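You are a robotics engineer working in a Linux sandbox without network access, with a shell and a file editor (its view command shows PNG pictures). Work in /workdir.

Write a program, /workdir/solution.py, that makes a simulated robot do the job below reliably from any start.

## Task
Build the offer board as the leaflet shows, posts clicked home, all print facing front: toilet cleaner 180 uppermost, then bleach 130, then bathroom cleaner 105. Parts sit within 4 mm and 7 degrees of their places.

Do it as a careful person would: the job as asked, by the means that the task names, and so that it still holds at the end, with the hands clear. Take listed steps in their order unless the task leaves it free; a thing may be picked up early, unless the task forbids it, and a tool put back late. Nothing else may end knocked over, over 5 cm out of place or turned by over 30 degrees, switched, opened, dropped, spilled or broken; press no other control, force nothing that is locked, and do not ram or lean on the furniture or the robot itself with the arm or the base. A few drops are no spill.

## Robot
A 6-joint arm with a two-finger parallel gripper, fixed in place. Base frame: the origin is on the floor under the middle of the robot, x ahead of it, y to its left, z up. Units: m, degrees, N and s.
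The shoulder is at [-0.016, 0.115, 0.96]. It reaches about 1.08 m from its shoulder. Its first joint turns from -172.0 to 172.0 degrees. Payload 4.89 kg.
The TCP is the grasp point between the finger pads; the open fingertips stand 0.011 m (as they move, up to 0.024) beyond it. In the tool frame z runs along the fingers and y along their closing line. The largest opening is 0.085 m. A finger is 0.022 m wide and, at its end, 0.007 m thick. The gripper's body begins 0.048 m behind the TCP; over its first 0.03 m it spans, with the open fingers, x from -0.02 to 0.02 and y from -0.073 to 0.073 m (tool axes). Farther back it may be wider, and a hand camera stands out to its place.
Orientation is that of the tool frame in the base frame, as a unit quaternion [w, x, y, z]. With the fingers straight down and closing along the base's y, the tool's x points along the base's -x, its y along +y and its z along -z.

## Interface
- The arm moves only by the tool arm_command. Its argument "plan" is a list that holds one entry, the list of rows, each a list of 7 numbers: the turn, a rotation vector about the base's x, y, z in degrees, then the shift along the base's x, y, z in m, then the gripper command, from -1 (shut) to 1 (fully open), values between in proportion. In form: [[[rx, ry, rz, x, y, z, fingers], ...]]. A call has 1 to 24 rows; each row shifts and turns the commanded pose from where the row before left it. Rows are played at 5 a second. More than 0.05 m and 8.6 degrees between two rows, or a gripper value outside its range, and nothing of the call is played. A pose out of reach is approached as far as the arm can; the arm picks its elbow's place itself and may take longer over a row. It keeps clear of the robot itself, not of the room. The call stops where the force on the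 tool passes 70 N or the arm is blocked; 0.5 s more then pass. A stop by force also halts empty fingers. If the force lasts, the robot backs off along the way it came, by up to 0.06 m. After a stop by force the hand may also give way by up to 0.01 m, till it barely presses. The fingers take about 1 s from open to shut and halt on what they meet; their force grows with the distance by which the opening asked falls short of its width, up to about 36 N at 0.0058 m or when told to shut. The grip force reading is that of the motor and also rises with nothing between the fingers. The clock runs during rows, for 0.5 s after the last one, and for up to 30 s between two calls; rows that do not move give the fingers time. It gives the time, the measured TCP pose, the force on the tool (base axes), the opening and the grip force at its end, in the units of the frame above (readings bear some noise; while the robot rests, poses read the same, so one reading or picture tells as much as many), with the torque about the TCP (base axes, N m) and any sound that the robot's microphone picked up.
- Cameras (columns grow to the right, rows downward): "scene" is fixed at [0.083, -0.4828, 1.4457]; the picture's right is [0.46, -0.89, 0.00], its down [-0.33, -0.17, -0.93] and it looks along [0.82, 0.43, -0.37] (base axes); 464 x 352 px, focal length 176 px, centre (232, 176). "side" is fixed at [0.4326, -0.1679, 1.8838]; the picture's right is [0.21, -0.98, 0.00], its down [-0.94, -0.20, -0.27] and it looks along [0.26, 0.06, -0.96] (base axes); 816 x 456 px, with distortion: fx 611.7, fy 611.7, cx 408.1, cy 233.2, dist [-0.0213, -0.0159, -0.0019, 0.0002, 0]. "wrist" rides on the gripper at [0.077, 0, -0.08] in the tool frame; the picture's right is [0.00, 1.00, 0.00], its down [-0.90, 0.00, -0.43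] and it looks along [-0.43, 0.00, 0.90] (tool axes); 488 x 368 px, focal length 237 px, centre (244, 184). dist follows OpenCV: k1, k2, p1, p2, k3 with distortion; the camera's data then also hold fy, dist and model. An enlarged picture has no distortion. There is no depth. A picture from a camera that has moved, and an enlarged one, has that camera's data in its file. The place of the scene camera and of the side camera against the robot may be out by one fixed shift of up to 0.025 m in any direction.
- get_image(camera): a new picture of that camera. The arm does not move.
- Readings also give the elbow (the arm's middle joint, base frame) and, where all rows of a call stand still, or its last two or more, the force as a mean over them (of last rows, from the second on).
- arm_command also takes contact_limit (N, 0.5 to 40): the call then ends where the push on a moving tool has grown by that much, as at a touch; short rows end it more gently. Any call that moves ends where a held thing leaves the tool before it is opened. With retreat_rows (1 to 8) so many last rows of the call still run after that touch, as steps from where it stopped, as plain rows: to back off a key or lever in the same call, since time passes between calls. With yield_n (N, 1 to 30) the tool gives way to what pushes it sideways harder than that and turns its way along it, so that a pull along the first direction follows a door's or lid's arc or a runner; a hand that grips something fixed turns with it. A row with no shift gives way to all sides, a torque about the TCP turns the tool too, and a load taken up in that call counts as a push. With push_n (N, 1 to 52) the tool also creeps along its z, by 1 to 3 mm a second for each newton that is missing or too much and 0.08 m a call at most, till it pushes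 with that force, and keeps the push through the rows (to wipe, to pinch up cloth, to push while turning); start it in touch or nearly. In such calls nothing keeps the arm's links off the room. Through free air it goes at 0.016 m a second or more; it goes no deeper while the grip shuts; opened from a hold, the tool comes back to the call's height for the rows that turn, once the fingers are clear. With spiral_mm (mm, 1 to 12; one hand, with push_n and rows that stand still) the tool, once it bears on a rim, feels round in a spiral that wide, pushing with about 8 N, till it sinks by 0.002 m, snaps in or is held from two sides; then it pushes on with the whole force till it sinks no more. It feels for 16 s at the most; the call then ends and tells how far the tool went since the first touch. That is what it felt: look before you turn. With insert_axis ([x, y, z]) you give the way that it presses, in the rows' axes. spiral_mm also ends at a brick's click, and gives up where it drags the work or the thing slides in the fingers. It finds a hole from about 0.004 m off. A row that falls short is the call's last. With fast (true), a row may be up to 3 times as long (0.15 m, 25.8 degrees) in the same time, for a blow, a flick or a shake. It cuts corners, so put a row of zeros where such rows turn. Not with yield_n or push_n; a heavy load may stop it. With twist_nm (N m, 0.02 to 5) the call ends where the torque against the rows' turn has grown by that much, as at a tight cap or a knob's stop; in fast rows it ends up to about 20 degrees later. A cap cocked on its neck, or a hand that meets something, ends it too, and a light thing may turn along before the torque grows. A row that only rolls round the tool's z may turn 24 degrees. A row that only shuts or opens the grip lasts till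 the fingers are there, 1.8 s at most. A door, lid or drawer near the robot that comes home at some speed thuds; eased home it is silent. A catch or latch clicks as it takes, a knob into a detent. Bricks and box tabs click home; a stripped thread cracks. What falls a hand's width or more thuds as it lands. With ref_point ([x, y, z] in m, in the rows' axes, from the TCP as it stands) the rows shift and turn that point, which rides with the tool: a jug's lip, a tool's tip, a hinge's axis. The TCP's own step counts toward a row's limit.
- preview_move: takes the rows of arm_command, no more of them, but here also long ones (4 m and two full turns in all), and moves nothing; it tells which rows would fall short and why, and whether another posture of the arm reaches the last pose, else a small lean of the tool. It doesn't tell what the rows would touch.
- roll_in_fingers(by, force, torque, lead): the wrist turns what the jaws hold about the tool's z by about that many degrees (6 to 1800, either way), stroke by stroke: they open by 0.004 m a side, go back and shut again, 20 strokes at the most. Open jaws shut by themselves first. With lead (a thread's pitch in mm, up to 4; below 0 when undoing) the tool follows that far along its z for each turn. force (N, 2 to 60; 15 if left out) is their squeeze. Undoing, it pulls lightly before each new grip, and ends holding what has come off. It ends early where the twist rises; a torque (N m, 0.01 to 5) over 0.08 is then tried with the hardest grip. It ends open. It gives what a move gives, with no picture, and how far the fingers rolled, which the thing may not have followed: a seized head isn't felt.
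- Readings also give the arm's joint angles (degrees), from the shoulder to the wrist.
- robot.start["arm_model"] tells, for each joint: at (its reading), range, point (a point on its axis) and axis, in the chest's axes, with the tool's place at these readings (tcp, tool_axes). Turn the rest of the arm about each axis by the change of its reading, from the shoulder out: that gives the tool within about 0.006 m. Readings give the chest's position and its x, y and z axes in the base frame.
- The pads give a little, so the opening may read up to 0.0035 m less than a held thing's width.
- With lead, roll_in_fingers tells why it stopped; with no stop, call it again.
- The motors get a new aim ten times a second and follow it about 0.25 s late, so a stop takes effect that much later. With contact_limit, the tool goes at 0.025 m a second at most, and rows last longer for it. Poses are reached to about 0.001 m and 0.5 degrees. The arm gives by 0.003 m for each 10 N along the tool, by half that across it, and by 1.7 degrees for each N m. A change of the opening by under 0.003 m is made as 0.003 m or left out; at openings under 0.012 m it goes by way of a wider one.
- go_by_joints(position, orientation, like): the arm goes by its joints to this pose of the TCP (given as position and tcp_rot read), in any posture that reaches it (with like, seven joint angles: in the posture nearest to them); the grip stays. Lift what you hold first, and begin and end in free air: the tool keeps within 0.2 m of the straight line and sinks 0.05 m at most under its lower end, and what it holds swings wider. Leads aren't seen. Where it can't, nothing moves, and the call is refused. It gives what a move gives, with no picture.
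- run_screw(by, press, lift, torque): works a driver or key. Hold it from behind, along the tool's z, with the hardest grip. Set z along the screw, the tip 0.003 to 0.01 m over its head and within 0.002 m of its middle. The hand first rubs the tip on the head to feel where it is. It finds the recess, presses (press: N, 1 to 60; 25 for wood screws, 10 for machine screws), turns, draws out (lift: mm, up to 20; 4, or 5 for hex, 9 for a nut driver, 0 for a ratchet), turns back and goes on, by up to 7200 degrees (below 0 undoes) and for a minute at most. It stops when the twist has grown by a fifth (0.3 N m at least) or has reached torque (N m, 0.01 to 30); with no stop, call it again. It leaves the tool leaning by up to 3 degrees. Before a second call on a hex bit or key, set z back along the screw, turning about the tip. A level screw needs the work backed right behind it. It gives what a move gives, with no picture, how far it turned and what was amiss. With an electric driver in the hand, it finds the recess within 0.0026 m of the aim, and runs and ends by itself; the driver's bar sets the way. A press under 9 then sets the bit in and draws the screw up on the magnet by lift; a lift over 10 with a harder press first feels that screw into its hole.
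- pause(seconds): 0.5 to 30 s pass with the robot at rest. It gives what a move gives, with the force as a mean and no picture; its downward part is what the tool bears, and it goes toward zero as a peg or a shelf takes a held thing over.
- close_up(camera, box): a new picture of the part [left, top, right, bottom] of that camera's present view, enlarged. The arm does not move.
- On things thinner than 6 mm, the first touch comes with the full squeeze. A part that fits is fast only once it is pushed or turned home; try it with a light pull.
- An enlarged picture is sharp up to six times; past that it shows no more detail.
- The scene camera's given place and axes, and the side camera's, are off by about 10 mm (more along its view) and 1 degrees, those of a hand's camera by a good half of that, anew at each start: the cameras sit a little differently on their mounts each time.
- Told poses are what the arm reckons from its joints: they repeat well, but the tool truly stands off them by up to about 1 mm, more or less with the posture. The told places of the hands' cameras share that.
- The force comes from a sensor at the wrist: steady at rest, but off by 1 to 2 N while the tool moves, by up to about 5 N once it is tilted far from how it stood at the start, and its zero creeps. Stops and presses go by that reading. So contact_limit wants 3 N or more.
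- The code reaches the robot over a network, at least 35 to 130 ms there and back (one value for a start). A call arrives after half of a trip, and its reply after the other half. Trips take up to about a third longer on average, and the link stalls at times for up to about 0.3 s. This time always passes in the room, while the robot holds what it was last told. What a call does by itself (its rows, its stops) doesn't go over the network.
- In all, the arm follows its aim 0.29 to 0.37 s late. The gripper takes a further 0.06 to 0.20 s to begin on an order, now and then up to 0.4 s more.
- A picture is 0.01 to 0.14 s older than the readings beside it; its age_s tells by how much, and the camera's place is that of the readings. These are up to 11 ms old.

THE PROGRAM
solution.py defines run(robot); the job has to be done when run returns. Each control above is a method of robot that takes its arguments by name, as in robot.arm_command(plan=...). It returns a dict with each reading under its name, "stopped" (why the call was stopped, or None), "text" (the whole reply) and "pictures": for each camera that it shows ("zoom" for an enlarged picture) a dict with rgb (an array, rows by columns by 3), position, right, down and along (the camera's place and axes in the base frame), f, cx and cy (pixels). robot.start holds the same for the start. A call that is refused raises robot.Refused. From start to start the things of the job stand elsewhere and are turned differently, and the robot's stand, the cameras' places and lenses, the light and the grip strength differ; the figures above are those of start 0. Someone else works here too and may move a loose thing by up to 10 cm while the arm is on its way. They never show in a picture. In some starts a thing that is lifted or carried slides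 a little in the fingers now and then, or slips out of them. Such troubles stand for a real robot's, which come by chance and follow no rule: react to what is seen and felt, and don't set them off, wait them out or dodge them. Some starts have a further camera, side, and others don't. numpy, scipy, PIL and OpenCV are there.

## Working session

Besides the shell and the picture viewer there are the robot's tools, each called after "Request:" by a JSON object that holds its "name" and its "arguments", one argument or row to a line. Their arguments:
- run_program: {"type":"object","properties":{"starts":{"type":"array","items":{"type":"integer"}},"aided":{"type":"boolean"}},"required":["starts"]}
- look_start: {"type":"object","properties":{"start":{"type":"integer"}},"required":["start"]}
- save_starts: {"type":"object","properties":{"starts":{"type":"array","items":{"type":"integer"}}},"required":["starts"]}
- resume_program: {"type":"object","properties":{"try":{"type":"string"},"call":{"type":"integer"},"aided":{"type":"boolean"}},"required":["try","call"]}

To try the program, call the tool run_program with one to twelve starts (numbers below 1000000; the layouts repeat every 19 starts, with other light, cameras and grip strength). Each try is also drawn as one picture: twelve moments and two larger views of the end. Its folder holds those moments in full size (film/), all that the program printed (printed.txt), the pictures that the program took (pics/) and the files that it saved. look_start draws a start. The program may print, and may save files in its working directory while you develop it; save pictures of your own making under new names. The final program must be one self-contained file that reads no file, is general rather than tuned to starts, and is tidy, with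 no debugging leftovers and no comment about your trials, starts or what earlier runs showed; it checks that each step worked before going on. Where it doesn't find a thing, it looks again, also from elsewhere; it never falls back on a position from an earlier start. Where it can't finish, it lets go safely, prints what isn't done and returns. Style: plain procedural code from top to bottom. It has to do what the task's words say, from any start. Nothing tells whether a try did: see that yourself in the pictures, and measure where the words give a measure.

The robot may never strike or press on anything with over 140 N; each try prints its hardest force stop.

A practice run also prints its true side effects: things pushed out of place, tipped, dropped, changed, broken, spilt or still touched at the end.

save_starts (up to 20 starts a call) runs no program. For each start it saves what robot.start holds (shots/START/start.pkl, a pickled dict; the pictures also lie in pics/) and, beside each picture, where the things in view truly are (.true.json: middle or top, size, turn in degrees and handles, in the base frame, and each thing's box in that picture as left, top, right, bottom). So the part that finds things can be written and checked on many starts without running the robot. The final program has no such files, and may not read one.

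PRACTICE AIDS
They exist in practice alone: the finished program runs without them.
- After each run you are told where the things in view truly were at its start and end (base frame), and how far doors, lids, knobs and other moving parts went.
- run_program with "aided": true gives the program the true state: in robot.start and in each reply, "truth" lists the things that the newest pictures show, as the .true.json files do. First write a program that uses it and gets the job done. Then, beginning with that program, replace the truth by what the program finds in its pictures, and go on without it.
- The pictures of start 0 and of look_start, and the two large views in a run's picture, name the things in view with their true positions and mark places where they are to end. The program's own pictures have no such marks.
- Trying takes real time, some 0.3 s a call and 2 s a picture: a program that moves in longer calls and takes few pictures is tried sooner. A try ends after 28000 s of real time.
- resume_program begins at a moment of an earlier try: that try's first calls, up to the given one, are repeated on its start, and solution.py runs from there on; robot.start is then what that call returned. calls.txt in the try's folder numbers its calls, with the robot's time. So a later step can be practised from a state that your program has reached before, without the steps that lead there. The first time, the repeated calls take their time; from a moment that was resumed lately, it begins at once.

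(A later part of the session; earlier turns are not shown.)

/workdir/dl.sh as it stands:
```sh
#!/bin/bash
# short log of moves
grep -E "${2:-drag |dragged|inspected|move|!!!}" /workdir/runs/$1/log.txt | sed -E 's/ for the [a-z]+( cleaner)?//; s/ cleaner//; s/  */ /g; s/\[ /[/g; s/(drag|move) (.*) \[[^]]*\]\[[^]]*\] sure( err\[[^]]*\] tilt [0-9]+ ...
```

```bash
cd /workdir && echo 112; ./dl.sh 045_start112 "DROPPED|drag|inspected (bath|toil|blea)|!!!" | tail -64 | head -22; for s in 114 118; do echo == $s; ./dl.sh 045_start$s "DROPPED|pushed|heard|inspected (left|right)|move|!!!|left [0-9]" | head -14; done
```

```text
112
[113] inspected bathroom panel [-77.1 285. -22. ][-0. -0. -0.1] sure err[-0. 1. -1.] tilt 0/0
[121] DROPPED at 6 of 26 [-159.5 274.4 102.8]
[121] !!!!! bathroom panel: forced drop
[136] inspected bathroom panel [-144.2 284.5 -20. ][-0.3 90. 0.3] sure err[-0. 0. -1.] tilt 90/90
[136] drag [-134.2 284.6 31.7][-0. 180. 0.] [-40. -0.3 0. ]
[140] dragged [-40.9 -1. -5.7] [0. 0.7 0.8]
[148] inspected bathroom panel [-150.5 284.7 -22. ][-0. -0. 0.3] sure err[-0. -0. -1.] tilt 0/0
[242] inspected bleach panel [0.8 285. -22. ][0. -0. -0.] sure err[-0. 1. -1.] tilt 0/0
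[250] DROPPED at 0 of 30 [-11.5 285.8 78.3]
[250] !!!!! bleach panel: forced drop
[265] inspected bleach panel [2.9 283.9 -22. ][-0. -0. 0.] sure err[-0. 0. -1.] tilt 0/0
[292] DROPPED at 14 of 22 [-110. -2.6 155.3]
[292] !!!!! figure 1: forced drop
[357] DROPPED at 9 of 28 [-137.3 -307.4 158.5]
[357] !!!!! figure 3: forced drop
[426] inspected toilet panel [-214.2 379.3 -29. ][-127. 0.5 127. ] sure err[-0. -0. -1.] tilt 90/90
[450] inspected toilet panel [-117.8 287.9 -20. ][-35.4 84.9 35.4] sure err[-0. 0. -1.] tilt 90/90
[450] drag [-110.8 295. 31.7][-0.1 180. 0. ] [-28.1 -28.4 0. ]
[454] dragged [-29.6 -28.6 -2.1] [-0.3 0.7 1.2]
[462] inspected toilet panel [-122.9 281.9 -20. ][-35. 85. 35.] sure err[-0. 1. -1.] tilt 90/90
[462] drag [-115.8 289. 31.7][-0.1 180. 0. ] [-28.4 -28.2 0. ]
[466] dragged [-27.8 -27.6 -8.2] [-0.2 0.3 0.5]
== 114
[40] move 2.11 [-0. 0. 27.1][-0. -180. -0.] to [-160. 105. -22.][0. 0. 0.]
[62] move 0.00307 [-0. 0. 206.7][-0. -180. 0.] to final
[69] DROPPED at 15 of 18 [-0.4 109.6 162.6]
[69] !!!!! left post: forced drop
[77] inspected left post [52.7 307. 15.2][88.5 -16.9 5.3] sure
[77] move 2.1 [0. 12. 162.][100.8 100.8 -41.8] to final
[100] left 0.683 0.475 [0.3 0. -0.9][0.2 0. -0.2]
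[122] pushed False 1
[124] left 0.492 0.107 [0.6 -0.6 -1. ][-0.1 0.1 0. ]
[145] pushed False 1.11
[147] left 0.509 0.106 [0.7 -1.1 -1.1][0.1 -0.4 0.1]
[168] pushed False 1.17
[170] left 0.516 0.121 [1.2 -1.1 -0.7][0.1 0.1 0.1]
[191] pushed False 1.31
== 118
[41] move 2.34 [-2.8 0. 26.8][-0. 170. 0.] to [-160. 105. -22.][-0. -0. -90.]
[62] move 3.57 [-8.8 -0. 26.3][-0. 150. -0.] to [-160. -95. -22.][0. 0. 0.]
[76] move 0.000568 [-0. -0. 206.7][0. -180. -0.] to final
[83] DROPPED at 15 of 19 [-1.3 109.5 163.5]
[83] !!!!! left post: forced drop
[91] inspected left post [-2.8 322.3 1.7][86.7 -0.7 1.5] sure
[91] move 1.21 [0. 12. 122.][100.8 -100.8 41.8] to final
[94] !!!!! left post: it is no longer where it was
[102] inspected left post [-3.5 322.5 2.4][87.1 0.3 0.8] sure
[102] move 1.6 [0. 12. 162.][100.8 100.8 -41.8] to final
[168] left 0.827 0.457 [0.4 2.4 -0.1][0.8 -0. 0.1]
[191] pushed False 0.86
[193] left 0.499 0.17 [0.6 -0.2 -0.9][0.1 -0.2 0. ]
[215] pushed False 1.05
```

```bash
cd /workdir && ./build.sh && wc -l src/* && cat dev.py && cat build.sh ed.py lg.sh dl.sh && ls | tail -30
```

```text
built
   121 src/10_head.py
   107 src/20_shapes.py
   115 src/25_world.py
   155 src/30_arm.py
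   120 src/35_route.py
   155 src/40_fit.py
    19 src/45_calibrate.py
   332 src/50_find.py
   203 src/55_survey.py
   196 src/60_grip.py
   327 src/70_handle.py
   121 src/75_figures.py
   151 src/80_main.py
  2122 total


# ---- development hooks
import pickle as _pk, time as _tm, copy as _cp, traceback as _tb
np.set_printoptions(suppress=True, linewidth=200, precision=2)
RESUME=None
_T={}; _t0=_tm.time(); _log=open('log.txt','a'); _truth={}
def fmt(T): return f"{(T[:3,3]*1000).round(1)}{turn_between(np.eye(4),T).round(1)}"
def _true(p):
    key={'panel':p.colour,'tile':{'0':'zero','1':'one','2':'two','3':'three','4':'four','5':'five','7':'seven','8':'eight'}.get(p.digit),'post':'sign post'}.get(p.kind,p.kind)
    c=middle_of(p,p.pose); ts=[t for t in _truth.get('now',[]) if key in t['name']]
    if not ts: return ''
    t=min(ts,key=lambda t:np.linalg.norm(c-t['centre']))
    return f" err{((c-t['centre'])*1000).round(0)} tilt {np.degrees(np.arccos(np.clip(p.pose[2,2],-1,1))):.0f}/{t.get('tilt')}"
def trace(*a):
    out=[]
    for x in a:
        if isinstance(x,np.ndarray): out.append(fmt(x) if x.shape==(4,4) else str(x.round(1)))
        elif isinstance(x,float): out.append(f"{x:.3g}")
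        elif isinstance(x,SimpleNamespace): out.append(x.name+(' LOST' if x.pose is None else ' '+fmt(inverse(job.tray)@x.pose)+(' sure' if x.sure else '')+_true(x)))
        else: out.append(str(x).replace("'",""))
    _log.write(f"[{job.calls}] "+' '.join(out)+'\n'); _log.flush()
_print=print
_said=set()
def print(*a):
    trace('!!!!!',*a)
    if a not in _said and 'forced' not in a[0]: _print(f'[{job.calls}]',*[x[:200] if 'Not done' in x else x for x in a])
    _said.add(a)
def _state(): return {k:v for k,v in vars(job).items() if k not in ('robot','lens')}
def keep(tag,part,views):
    vs=[_cp.copy(v) for v in views]
    for v in vs: del v.image
    _pk.dump(dict(views=vs,job=_state(),part=part,truth=_truth.get('now')),open(f'k{job.calls:04d}_{tag}.pkl','wb'))
class _Count:
    def __init__(s,r): s.r=r; s.start=r.start; s.Refused=r.Refused
    def __getattr__(s,n):
        def f(**k):
            job.calls+=1
            t=_tm.time(); r=getattr(s.r,n)(**k)
            _T[n]=round(_T.get(n,0)+_tm.time()-t,1); _T['all']=round(_tm.time()-_t0)
            if r.get('truth'):
                tr=r['truth']; _truth['now']=tr['things'] if isinstance(tr,dict) and 'things' in tr else tr
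            h=r['text'].partition('heard:')[2].split('\n')[0]
            if h: trace('heard',h)
            if r.get('stopped') and 'contact_limit' not in k: trace('STOPPED',r['stopped'])
            return r
        return f
def checkpoint(): _pk.dump(dict(_state(),lens=job.lens),open(f'ck{job.calls:04d}.pkl','wb'))
_run=run
def run(robot):
    job.calls=0
    try:
        if RESUME and robot.start['t']>0:
            import glob as _g
            def _when(x):
                n=int(''.join(c for c in x.split('/')[1] if c.isdigit()))
                return [float(l.split()[1]) for l in open('/workdir/runs/'+x.split('/')[0]+'/calls.txt') if l.split()[0]==str(n)][0]
            f=RESUME if isinstance(RESUME,str) else min(RESUME,key=lambda x:abs(_when(x)-robot.start['t'])); _print(f)
            d=_pk.load(open('/workdir/runs/'+f,'rb'))
            if 'job' in d: d=dict(d['job'],lens=_pk.load(open(sorted(_g.glob('/workdir/runs/'+f.split('/')[0]+'/ck*'))[0],'rb'))['lens'])
            vars(job).update(d); job.robot=_Count(robot)
            if job.wanted: job.wanted.sure=False
            if 'tcp_rot' in robot.start: note(robot.start)
            for p in job.parts: p.shape=SHAPES[p.kind]
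            build()
        else: _run(_Count(robot))
        job.robot.get_image(camera='wrist')
        for p in job.parts:
            if p.pose is not None and p.parent: trace('end',p)
    except _Done: job.robot.get_image(camera='wrist')
    except Exception: print(_tb.format_exc()[-900:])
    trace(_T); _print(_T)


# ---- practice only: drop carried parts on purpose, to exercise the recovery
DROPS=None
_dropped={}; _given_up=set(); _travel=travel; _fit_part=fit_part
def travel(goal):
    p=job.held
    if DROPS and p is not None and job.move.place.final and p.name not in _dropped:
        if not hasattr(job,'rng'): job.rng=np.random.default_rng(int(abs(job.mount[0,3]*1e9))%100000)
        _dropped[p.name]=job.rng.random()<DROPS.get(p.kind,0)
        path=route(job.aim,goal,carried_boxes(),obstacles()) if _dropped[p.name] else None
        if path:
            k=int(job.rng.integers(0,min(len(path),22)))
            f0=-1.0; f1=2*(job.opening+0.02)/FULL_OPENING-1
            tools=[job.aim]+path[:k+2]
            rows=[[*turn_between(a,b).tolist(),*(b[:3,3]-a[:3,3]).tolist(),f0 if i<k else f1] for i,(a,b) in enumerate(zip(tools,tools[1:]))]
            job.held=None
            note(job.robot.arm_command(plan=[rows])); job.aim=job.tool; job.asked_opening=job.opening
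            set_fingers(job.move.grip.width+0.02)
            lose(p,job.tool@job.in_hand); trace('DROPPED at',k,'of',len(path),(apply(inverse(job.tray),p.last_seen)*1000))
            raise Setback('forced drop')
    _travel(goal)
ONLY=None
class _Done(BaseException): pass
def fit_part(part):
    if part.name in _given_up: return True
    ok=_fit_part(part)
    if ONLY:
        trace('!!!!! RESULT',ok,part); _print('RESULT',ok); raise _Done()
    if not ok and DROPS and part.kind in('tile','cap','star'):
        trace('!!!!! GIVEN UP',part); _given_up.add(part.name); return True
    return ok
_stand_up=stand_up
def stand_up(kind): return True if DROPS else _stand_up(kind)
#!/bin/bash
cd /workdir && cat src/*.py dev.py > solution.py && python -m py_compile solution.py && echo built
def sub(f,a,b,n=1):
    f=f if '/' in f or f.endswith('.py') else [x for x in __import__('glob').glob('/workdir/src/'+f+'*')][0]
    s=open(f).read(); assert a in s,(f,a); open(f,'w').write(s.replace(a,b,n))
def between(f,a,b,new):
    f=[x for x in __import__('glob').glob('/workdir/src/'+f+'*')][0]
    s=open(f).read(); i=s.index(a); j=s.index(b,i) if b else len(s); open(f,'w').write(s[:i]+new+s[j:])
#!/bin/bash
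# brief log: lg.sh RUNDIR [extra regex]
grep -E "!!!!!|=====|SLID|heard|STOPPED|LOST|arm_command${2:+|$2}" /workdir/runs/$1/log.txt | cut -c1-200
#!/bin/bash
# short log of moves
grep -E "${2:-drag |dragged|inspected|move|!!!}" /workdir/runs/$1/log.txt | sed -E 's/ for the [a-z]+( cleaner)?//; s/ cleaner//; s/  */ /g; s/\[ /[/g; s/(drag|move) (.*) \[[^]]*\]\[[^]]*\] sure( err\[[^]]*\] tilt [0-9]+\/[0-9]+)?/\1/' | cut -c1-140
__pycache__
build.sh
cal0.npy
dev.py
dl.sh
ed.py
exp.py
lg.sh
lib0.py
log.sh
main0.py
main1.py
meas.py
mont.py
off.py
orth.py
pics
runs
shots
solution.py
src
start0
view
```

```bash
cd /workdir && cat src/10_head* src/20_shapes* src/25_world* src/30_arm*
```

```text
"""Builds the offer board of the leaflet: posts, three priced panels, header, caps and star.

Every part is found and measured with the wrist camera, by fitting its known shape to the
pictures. Poses are 4 x 4 matrices. A part's own axes are those it has in the finished board
(x to the back, y to the left, z up), with the origin in the middle of its lower edge.
"""
from contextlib import suppress
from functools import cache
from itertools import groupby, product
from types import SimpleNamespace

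import cv2
import numpy as np
from scipy.ndimage import gaussian_filter1d, map_coordinates
from scipy.optimize import least_squares
from scipy.spatial.transform import Rotation

job = SimpleNamespace(random=np.random.default_rng(0))


class Setback(Exception):
    """A step did not work; the text says why."""


class Missing(Setback):
    """A part was looked for everywhere, in vain."""


# ---------------------------------------------------------------- poses and boxes

def shift(x=0.0, y=0.0, z=0.0):
    pose = np.eye(4)
    pose[:3, 3] = x, y, z
    return pose


def turn(x=0.0, y=0.0, z=0.0):
    """The pose of a rotation vector in degrees."""
    pose = np.eye(4)
    pose[:3, :3] = Rotation.from_rotvec([x, y, z], degrees=True).as_matrix()
    return pose


def inverse(pose):
    return np.linalg.inv(pose)


def apply(pose, points):
    return np.asarray(points) @ pose[:3, :3].T + pose[:3, 3]


def turn_between(a, b):
    """The rotation vector (degrees, base axes) that takes pose a to pose b."""
    return Rotation.from_matrix(b[:3, :3] @ a[:3, :3].T).as_rotvec(degrees=True)


def distance(a, b):
    return float(np.linalg.norm(a[:3, 3] - b[:3, 3]))


def angle(a, b):
    return float(np.linalg.norm(turn_between(a, b)))


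def nudged(pose, step):
    """The pose moved in its own axes by three shifts (m) and three turns (rad)."""
    return pose @ shift(*step[:3]) @ turn(*np.degrees(step[3:]))


def box(x0, x1, y0, y1, z0, z1):
    """A set of one box. Each box is a 3 x 5 array: its axes, its middle, its half sizes."""
    low, high = np.array([x0, y0, z0]), np.array([x1, y1, z1])
    return np.c_[np.eye(3), (low + high) / 2, np.abs(high - low) / 2][None]


def joined(*sets):
    return np.concatenate([np.zeros((0, 3, 5)), *sets])


def placed(pose, boxes):
    boxes = boxes.copy()
    boxes[:, :, :4] = pose[:3, :3] @ boxes[:, :, :4]
    boxes[:, :, 3] += pose[:3, 3]
    return boxes


def corners(boxes):
    signs = np.array([[x, y, z] for x in (-1, 1) for y in (-1, 1) for z in (-1, 1)])
    return np.einsum("nij,nkj->nki", boxes[:, :, :3], signs * boxes[:, None, :, 4]) + boxes[:, None, :, 3]


def gap(first, second, limit=0.03):
    """The least distance between two sets of boxes, up to the limit; below 0 they overlap."""
    reach = [np.einsum("nij,nj->ni", np.abs(s[:, :, :3]), s[:, :, 4]) for s in (first, second)]
    apart = np.abs(first[:, None, :, 3] - second[None, :, :, 3]) - reach[0][:, None] - reach[1][None]
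    i, j = np.nonzero(apart.max(2) < limit)
    if not len(i):
        return limit
    a, b = first[i], second[j]
    axes_a, axes_b = a[:, :, :3].transpose(0, 2, 1), b[:, :, :3].transpose(0, 2, 1)
    crossed = np.cross(axes_a[:, :, None], axes_b[:, None]).reshape(-1, 9, 3)
    crossed /= np.maximum(np.linalg.norm(crossed, axis=2, keepdims=True), 1e-6)
    axes = np.concatenate([axes_a, axes_b, crossed], 1)
    free = np.abs(axes @ (a[:, :, 3:4] - b[:, :, 3:4]))
    for s in (a, b):
        free -= np.abs(axes @ s[:, :, :3]) @ s[:, :, 4:]
    free[np.linalg.norm(axes, axis=2) < 0.5] = -1.0
    return min(limit, float(free.max(1).min()))


def hidden(eye, points, boxes):
    """Which of the points some box hides from the eye."""
    start = np.einsum("nij,ni->nj", boxes[:, :, :3], eye - boxes[:, :, 3])[:, None]
    way = (points - eye) @ boxes[:, :, :3]
    way[np.abs(way) < 1e-9] = 1e-9
    half = np.maximum(boxes[:, None, :, 4] - 0.0002, 0)
    a, b = (-half - start) / way, (half - start) / way
    enter, leave = np.minimum(a, b).max(2), np.maximum(a, b).min(2)
    return ((enter < leave) & (enter < 1) & (leave > 0)).any(0)


# ---------------------------------------------------------------- the kit

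def outline(points):
    points = np.array(points, float)
    return np.stack([points, np.roll(points, -1, 0)], 1)


def level_outline(half_x, half_y, z, x=0.0, y=0.0):
    return outline([(x + i * half_x, y + j * half_y, z) for i, j in ((-1, -1), (1, -1), (1, 1), (-1, 1))])


def box_edges(boxes):
    pairs = [(i, i | bit) for i in range(8) for bit in (1, 2, 4) if not i & bit]
    return corners(boxes)[:, pairs].reshape(-1, 2, 3)


def shape(boxes, *edges):
    """Solid boxes, which hide and collide, and the edges that show in pictures."""
    points = corners(boxes).reshape(-1, 3)
    return SimpleNamespace(boxes=boxes, edges=np.concatenate(edges), middle=(points.min(0) + points.max(0)) / 2,
                           size=np.linalg.norm(np.ptp(points, axis=0)))


OFFERS = [("bathroom cleaner", "orange", "105"), ("bleach", "blue", "130"), ("toilet cleaner", "teal", "180")]
POST_Y = (0.111, -0.111)
POST_LENGTH = 0.2155
SOCKET_DEPTH = 0.015
PANEL_HEIGHT = 0.05
SLOT_X, SLOT_Y = -0.0206, (-0.002, -0.036, -0.070)
LEDGE_TOP, SLOT_FLOOR = 0.010, 0.003
HEADER_TOP, STAR_DEPTH = 0.053, 0.012
CAP_DEPTH = 0.01


def base_shape():
    """The base, with its origin on top, midway between the sockets."""
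    slab = box(-0.05, 0.04, -0.14, 0.14, -0.0195, 0)
    stripe = outline([(-0.0502, 0.1355 * i, z) for i, z in ((-1, -0.0037), (1, -0.0037), (1, -0.0167), (-1, -0.0167))])
    return shape(slab, box_edges(slab), stripe, *[level_outline(0.0093, 0.0133, 0, y=y) for y in POST_Y])


def post_shape():
    bar = box(-0.008, 0.008, -0.012, 0.012, 0, POST_LENGTH)
    grooves = box_edges(box(-0.0023, 0.0023, -0.012, 0.012, 0.02, POST_LENGTH - 0.005))
    return shape(bar, [e for e in box_edges(bar) if e[:, 2].min() < 0.1],
                 [e for e in grooves if e[0, 2] != e[1, 2]], level_outline(0.0028, 0.0011, POST_LENGTH),
                 *[level_outline(0.00165, 0.012, POST_LENGTH, x=x) for x in (-0.00635, 0.00635)])


def panel_shape():
    boxes = joined(box(-0.002, 0.002, -0.1075, 0.1075, 0, PANEL_HEIGHT),
                   box(-0.028, -0.002, -0.092, 0.092, 0, LEDGE_TOP))
    return shape(boxes, box_edges(boxes), *[level_outline(0.0035, 0.0147, LEDGE_TOP, SLOT_X, y) for y in SLOT_Y])


def header_shape():
    boxes = joined(box(-0.002, 0.002, -0.1075, 0.1075, 0, 0.04), box(-0.007, 0.007, -0.016, 0.016, 0.039, HEADER_TOP))
    return shape(boxes, box_edges(boxes), level_outline(0.0035, 0.0095, HEADER_TOP))


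def tile_shape():
    plate = box(-0.002, 0.002, -0.013, 0.013, 0, 0.04)
    return shape(plate, box_edges(plate))


def cap_shape():
    block = box(-0.012, 0.012, -0.016, 0.016, 0, 0.016)
    return shape(block, box_edges(block), level_outline(0.0095, 0.0135, 0))


def star_shape():
    square = box(-0.002, 0.002, -0.0208, 0.0208, -0.0208, 0.0208)
    boxes = joined(*[placed(shift(z=0.044) @ turn(x=a), square) for a in (15, 45, 75)],
                   box(-0.002, 0.002, -0.008, 0.008, 0, 0.03))
    rim = [((0.024 if k % 2 else 0.03) * np.sin(k * np.pi / 12),
            0.044 + (0.024 if k % 2 else 0.03) * np.cos(k * np.pi / 12)) for k in range(-10, 11)]
    rim += [(0.008, 0.0205), (0.008, 0.0), (-0.008, 0.0), (-0.008, 0.0205)]
    return shape(boxes, *[outline([(x, y, z) for y, z in rim]) for x in (-0.002, 0.002)],
                 [[(-0.002, y, z), (0.002, y, z)] for y, z in rim])


SHAPES = {"base": base_shape(), "post": post_shape(), "panel": panel_shape(), "header": header_shape(),
          "tile": tile_shape(), "cap": cap_shape(), "star": star_shape()}
# The turns that lay each kind on a side, and those that leave its outline the same.
RESTS = {"post": [turn(), turn(y=90), turn(x=90)], "panel": [turn(), turn(y=90), turn(y=-123)],
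         "header": [turn(), turn(y=83), turn(y=97)], "tile": [turn(), turn(y=90), turn(x=90)],
         "cap": [turn(), turn(y=90), turn(x=90)], "star": [turn(), turn(y=90)]}
FLIPS = [turn(x=180), turn(y=180), turn(z=180)]
LOOKALIKES = {"post": FLIPS[:1], "cap": FLIPS[:1], "header": FLIPS[2:], "star": FLIPS[2:], "tile": FLIPS, "panel": FLIPS}
# The printed field on the front of a part: half its width, its lower and its upper end.
PRINT_FIELDS = {"tile": (0.0115, 0.01, 0.038), "header": (0.08, 0.012, 0.032), "star": (0.019, 0.036, 0.052)}
DIGITS = dict(zip("01234578", np.array([[[dot == "#" for dot in cell] for cell in row.split()] for row in """
    ...####... ...####... ...####... ...####... .....###.. .#######.. .########. ...####...
    ..######.. ...####... ..######.. ..######.. ....####.. .#######.. .########. ..######..
    .###..###. ....###... .###..###. ..##..###. ....####.. .###...... ......##.. .###..###.
    .##....##. ....###... ..#...###. ......###. ...#####.. .###...... ......##.. .###..###.
    .##....##. ....###... ......###. .....###.. ..###.##.. .#######.. .....###.. ..######..
    .##....##. ....###... .....###.. ....####.. ..##..##.. .########. .....##... ..######..
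    .##....##. ....###... .....###.. ....####.. .###..##.. .###..###. ....###... .###..###.
    .##....##. ....###... ....###... ......###. ####.####. ......###. ....##.... .###..###.
    .###..###. ....###... ..####.... ..#...###. #########. ..#...###. ...###.... .###..###.
    .########. ....###... .######... .###..###. .########. .########. ...###.... .########.
    ..######.. ....###... .########. ..######.. ......##.. ..######.. ...##..... ..######..
    ...####... ....###... .########. ...####... ......##.. ...####... ...##..... ...####...
    """.strip().splitlines()], np.float32).transpose(1, 0, 2)))


# ---------------------------------------------------------------- what stands where

# The table, the tray and its holders, in axes that lie on top of the base as it comes on the tray.
TRAY_TOP, TABLE_TOP = -0.022, -0.031
TABLE = box(-0.237, 0.5, -0.6, 0.62, -0.1, TABLE_TOP)
TRAY = joined(box(-0.2, 0.12, -0.41, 0.41, TABLE_TOP, TRAY_TOP), box(-0.185, -0.049, -0.385, -0.16, TRAY_TOP, -0.013),
              box(-0.162, -0.138, -0.025, 0.025, TRAY_TOP, -0.013), box(0.066, 0.094, 0.17, 0.4, TRAY_TOP, -0.012),
              box(0.035, 0.085, -0.3475, -0.1975, TRAY_TOP, -0.005))
# Room that the arm keeps out of: the cloths and the leaflet behind the tray, and beyond the table's ends.
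KEEP_OUT = joined(box(0.17, 0.5, -0.6, 0.6, -0.031, 0.05),
                  placed(shift(0.165, 0, -0.031) @ turn(y=24), box(0, 0.2, -0.56, -0.07, 0, 0.31)),
                  box(-0.9, 0.5, -0.9, -0.595, -0.1, 1), box(-0.237, 0.5, 0.72, 0.9, -0.1, 0.3))
# Where a post may stand while it is not known where it is.
POST_ROOM = box(-0.02, 0.09, -0.35, 0.14, 0, 0.215)
HOLDERS = {"post": [shift(0.06, y, -0.02) for y in (-0.225, -0.32)],
           "tile": [shift(x, y, -0.02) for x in (-0.165, -0.117, -0.069) for y in (-0.185, -0.243, -0.301, -0.359)],
           "header": [shift(0.08, 0.285, -0.02)], "star": [shift(-0.15, 0, -0.02)], "panel": [], "cap": []}
# The slots in the holders: half their sizes in x and y, and their depth.
HOLDER_SLOTS = {"post": (0.0082, 0.0122, 0.015), "tile": (0.0021, 0.0135, 0.007), "header": (0.0021, 0.108, 0.008),
                "star": (0.0021, 0.0085, 0.007)}


def new_part(name, kind, colour, parent=None, seat=None, entry=0.0, digit=None):
    """A part ends at its seat in the parent's axes, which lies by entry under where it first touches."""
    part = SimpleNamespace(name=name, kind=kind, colour=colour, shape=SHAPES[kind], parent=parent, seat=seat,
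                           entry=entry, digit=digit, pose=None, last_seen=None, sure=False, home=False,
                           clicked=False)
    job.parts.append(part)
    return part


def list_parts():
    """The base, the parts in the order of the leaflet, and the spare figures."""
    job.parts = []
    base = job.base = new_part("base", "base", "dark")
    posts = [new_part(f"{side} post", "post", "grey", base, shift(0, y, -SOCKET_DEPTH), SOCKET_DEPTH)
             for side, y in zip(("left", "right"), POST_Y)]
    post_top = POST_LENGTH - SOCKET_DEPTH
    for row, (name, colour, price) in enumerate(OFFERS):
        level = row * PANEL_HEIGHT
        panel = new_part(f"{name} panel", "panel", colour, base, shift(z=level), post_top - level)
        for digit, y in zip(price, SLOT_Y):
            new_part(f"figure {digit} for the {name}", "tile", "white", panel, shift(SLOT_X, y, SLOT_FLOOR),
                     LEDGE_TOP - SLOT_FLOOR, digit)
    level = len(OFFERS) * PANEL_HEIGHT
    header = new_part("header", "header", "yellow", base, shift(z=level), post_top - level)
    for post in posts:
        new_part(f"cap of the {post.name}", "cap", "dark", post, shift(z=POST_LENGTH - CAP_DEPTH), CAP_DEPTH)
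    new_part("star", "star", "red", header, shift(z=HEADER_TOP - STAR_DEPTH), STAR_DEPTH)
    for digit in DIGITS:
        if not any(digit in price for _, _, price in OFFERS):
            new_part(f"spare figure {digit}", "tile", "white", digit=digit)


def move_part(part, pose):
    """Corrects the pose of a part, and that of all that is built onto it."""
    for child in job.parts:
        if child.parent is part and child.home:
            move_part(child, pose @ inverse(part.pose) @ child.pose)
    part.pose = pose


def lose(part, pose):
    part.pose, part.last_seen, part.sure, part.home = None, middle_of(part, pose), False, False
    if part.kind == "post":
        job.unexplored = joined(job.unexplored, POST_ROOM)


def ancestors(part):
    return [part.parent, *ancestors(part.parent)] if part.parent else []


def goal_of(part):
    parent = part.parent
    return (parent.pose if parent.home else goal_of(parent)) @ part.seat


def middle_of(part, pose):
    return apply(pose, part.shape.middle)


def points_of(part, pose):
    return corners(placed(pose, part.shape.boxes)).reshape(-1, 3)


def known_parts(*but):
    """All parts that have been found, but for these and the one in the hand."""
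    return [part for part in job.parts if part.pose is not None and not any(part is p for p in (job.held, *but))]


def part_boxes(*but):
    return joined(*[placed(part.pose, part.shape.boxes) for part in known_parts(*but)])


def floors():
    """The level things on which a part can lie."""
    base = [] if job.base.pose is None else [placed(job.base.pose, job.base.shape.boxes)]
    return joined(placed(job.tray, TABLE), placed(job.tray, TRAY), *base)


def solids(*but):
    return joined(placed(job.tray, joined(TABLE, TRAY)), part_boxes(*but))


def obstacles(*but):
    return joined(solids(*but), placed(job.tray, joined(KEEP_OUT, job.unexplored)))


def level_at(points):
    """The height of the floor under each point."""
    level = np.full(points.shape[:-1], floors()[0, 2, 3] + TABLE[0, 2, 4])
    for floor in floors():
        over = np.all(np.abs((points - floor[:, 3]) @ floor[:, :2]) < floor[:2, 4], -1)
        level = np.where(over, np.maximum(level, floor[2, 3] + floor[2, 4]), level)
    return level
# ---------------------------------------------------------------- the arm and the hand

SHOULDER = np.array([0.06, 0.0, 0.96])
UPPER_ARM, FOREARM, WRIST_SIDE, WRIST_LINK, WRIST_TO_TCP = 0.425, 0.392, 0.134, 0.1, 0.242
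JOINT_LOW = np.radians([-100, -45, 10, -20, 25, -170])
JOINT_HIGH = np.radians([100, 100, 155, 262, 155, 170])
FULL_OPENING = 0.085
UP = np.array([0.0, 0.0, 1.0])
DOWNWARD = turn(y=180)


def joints_for(tool):
    """The joint angles (rad, elbow up) that give this tool pose, or None if it is out of reach."""
    wrist = tool[:3, 3] - WRIST_TO_TCP * tool[:3, 2] - SHOULDER
    radius = np.hypot(wrist[0], wrist[1])
    if radius < 0.2:
        return None
    pan = np.arctan2(wrist[1], wrist[0]) - np.arcsin(WRIST_SIDE / radius)
    ahead, left = np.array([np.cos(pan), np.sin(pan), 0]), np.array([-np.sin(pan), np.cos(pan), 0])
    forward, sideways, upward = tool[:3, 2] @ ahead, tool[:3, 2] @ left, tool[2, 2]
    slope = np.arctan2(-forward, -upward)
    link = np.cos(slope) * ahead - np.sin(slope) * UP
    out, high = (wrist - WRIST_LINK * link) @ ahead, (wrist - WRIST_LINK * link)[2]
    bend = (out ** 2 + high ** 2 - UPPER_ARM ** 2 - FOREARM ** 2) / (2 * UPPER_ARM * FOREARM)
    if abs(bend) > 1:
        return None
    elbow = np.arccos(bend)
    lift = np.arctan2(out, high) - np.arctan2(FOREARM * np.sin(elbow), UPPER_ARM + FOREARM * bend)
    roll = np.arctan2(tool[:3, 1] @ link, -tool[:3, 0] @ link)
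    joints = np.array([pan, lift, elbow, lift + elbow - slope, np.arccos(sideways), roll])
    return joints if np.all(joints > JOINT_LOW) and np.all(joints < JOINT_HIGH) else None


def arm_frames(joints):
    """Frames at the elbow, at the forearm's end and at the wrist's middle, and the tool's pose."""
    pan, lift, elbow, wrist, swing, roll = np.degrees(joints)
    at_elbow = shift(*SHOULDER) @ turn(z=pan) @ turn(y=lift) @ shift(z=UPPER_ARM) @ turn(y=elbow)
    at_end = at_elbow @ shift(z=FOREARM) @ turn(y=-wrist)
    at_wrist = at_end @ shift(WRIST_LINK, WRIST_SIDE) @ turn(x=90 - swing)
    return at_elbow, at_end, at_wrist, at_wrist @ shift(z=-WRIST_TO_TCP) @ DOWNWARD @ turn(z=roll)


def fingertip(opening):
    """How far the fingertips stand beyond the TCP."""
    return np.sqrt(0.057 ** 2 - (opening / 2 - 0.0057) ** 2) - 0.033


def hand_boxes(opening):
    """Fingers, linkage, body and camera of the hand in the tool frame; the two pads come first."""
    half, tip = opening / 2, fingertip(opening)
    links = [(0.011, 0.007, 0.038, 0.0), (0.008, 0.0132, 0.04, 0.007), (0.017, 0.017, 0.056, 0.036),
             (0.012, 0.032, 0.056, 0.040)]
    fingers = [box(-x, x, side * half, side * (half + y), tip - back, tip - front)
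               for x, y, back, front in links for side in (-1, 1)]
    wide = 0.052 + half * 0.52
    return joined(*fingers, box(-0.02, 0.02, -wide, wide, -0.06, tip - 0.056),
                  box(-0.02, 0.02, -0.069, 0.069, -0.108, -0.052),
                  box(-0.04, 0.04, -0.021, 0.021, -0.2, -0.088), box(-0.021, 0.021, -0.04, 0.04, -0.2, -0.088),
                  box(-0.032, 0.032, -0.032, 0.032, -0.2, -0.088), box(-0.048, 0, -0.01, 0.01, -0.19, -0.17),
                  box(-0.064, -0.03, -0.02, 0.02, -0.135, -0.078),
                  box(0.062, 0.103, -0.019, 0.019, -0.128, -0.081), box(0.03, 0.07, -0.01, 0.01, -0.142, -0.11))


STAND = box(-0.2, 0.19, -0.15, 0.15, 0, 1.0)
FOREARM_BOX = box(-0.04, 0.04, -0.033, 0.047, 0.0, FOREARM)
WRIST_BOXES = box(-0.042, 0.042, -0.055, 0.18, -0.042, 0.042), box(-0.11, 0.042, -0.042, 0.042, -0.06, 0.06)


def robot_boxes(tool, hand):
    """The boxes of the hand and of the outer arm at a tool pose, or None if it is out of reach."""
    joints = joints_for(tool)
    if joints is None:
        return None
    at_elbow, at_end, at_wrist, _ = arm_frames(joints)
    hand, forearm = placed(tool, hand), placed(at_elbow, FOREARM_BOX)
    wrist = joined(placed(at_end, WRIST_BOXES[0]), placed(at_wrist, WRIST_BOXES[1]))
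    if joints[3] > np.pi and min(gap(hand, forearm), gap(joined(forearm, wrist), STAND)) < 0.008:
        return None
    return joined(hand, forearm, wrist)


def clearance(tools, hand, obstacles):
    """The least gap between the robot and the obstacles over these tool poses; -1 if out of reach."""
    sets = [robot_boxes(tool, hand) for tool in tools]
    return -1.0 if any(s is None for s in sets) else gap(joined(*sets), obstacles)


# ---------------------------------------------------------------- moving

def note(reply):
    """Keeps the readings of a reply."""
    w, x, y, z = reply["tcp_rot"]
    job.tool = shift(*reply["position"])
    job.tool[:3, :3] = Rotation.from_quat([x, y, z, w]).as_matrix()
    job.force = np.array(reply.get("mean force", reply["force"]))
    job.opening = reply["grip_width"]
    job.clicked |= any(word in reply["text"].partition("heard:")[2] for word in ("snap", "click"))
    if job.held and job.opening < 0.4 * job.move.grip.width:
        part, job.held, job.aim = job.held, None, job.tool
        lose(part, job.tool @ job.in_hand)
        raise Setback("it slipped out of the fingers")


def play(tools, rest=0, **options):
    """Moves the commanded pose through these tool poses, a row each. False if it was stopped."""
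    fingers = float(np.clip(2 * job.asked_opening / FULL_OPENING - 1, -1, 1))
    tools = [job.aim, *tools]
    tools += [tools[-1]] * rest
    for first in range(0, len(tools) - 1, 24):
        batch = tools[first:first + 25]
        rows = [[*turn_between(a, b).tolist(), *(b[:3, 3] - a[:3, 3]).tolist(), fingers]
                for a, b in zip(batch, batch[1:])]
        reply = job.robot.arm_command(plan=[rows], **options)
        note(reply)
        if reply["stopped"] or "out of reach" in reply["text"]:
            job.aim = job.tool
            if "on the row's line" in reply["text"]:
                way = [pose for a, b in zip(batch, batch[1:]) for pose in line(a, b, 0.0002)]
                job.aim = min(way, key=lambda pose: distance(pose, job.tool))
            return False
        job.aim = batch[-1]
    return True


def line(a, b, step=0.02):
    """Tool poses on the straight way from a (left out) to b."""
    count = int(np.ceil(max(distance(a, b) / step, angle(a, b) / min(7.0, step * 500), 1) - 1e-6))
    rotation, poses = turn_between(a, b), []
    for share in np.arange(1, count + 1) / count:
        pose = turn(*rotation * share) @ a
        pose[:3, 3] = a[:3, 3] + share * (b[:3, 3] - a[:3, 3])
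        poses.append(pose)
    return poses


def swing(a, b):
    """Tool poses from a (left out) to b with the joints turning evenly, starting and ending gently."""
    start, end = joints_for(a), joints_for(b)
    if start is None or end is None:
        return None
    count = int(max(distance(a, b) / 0.03, angle(a, b) / 5.5)) + 2
    while True:
        shares = np.linspace(0, 1, count + 1)[1:]
        shares -= 0.6 * np.sin(2 * np.pi * shares) / (2 * np.pi)
        poses = [arm_frames(start + share * (end - start))[3] for share in shares]
        if all(distance(p, q) < 0.048 and angle(p, q) < 8.4 for p, q in zip([a] + poses, poses)):
            return poses
        count += 1 + count // 8


def set_fingers(opening):
    job.asked_opening = opening
    play([], rest=3)
```

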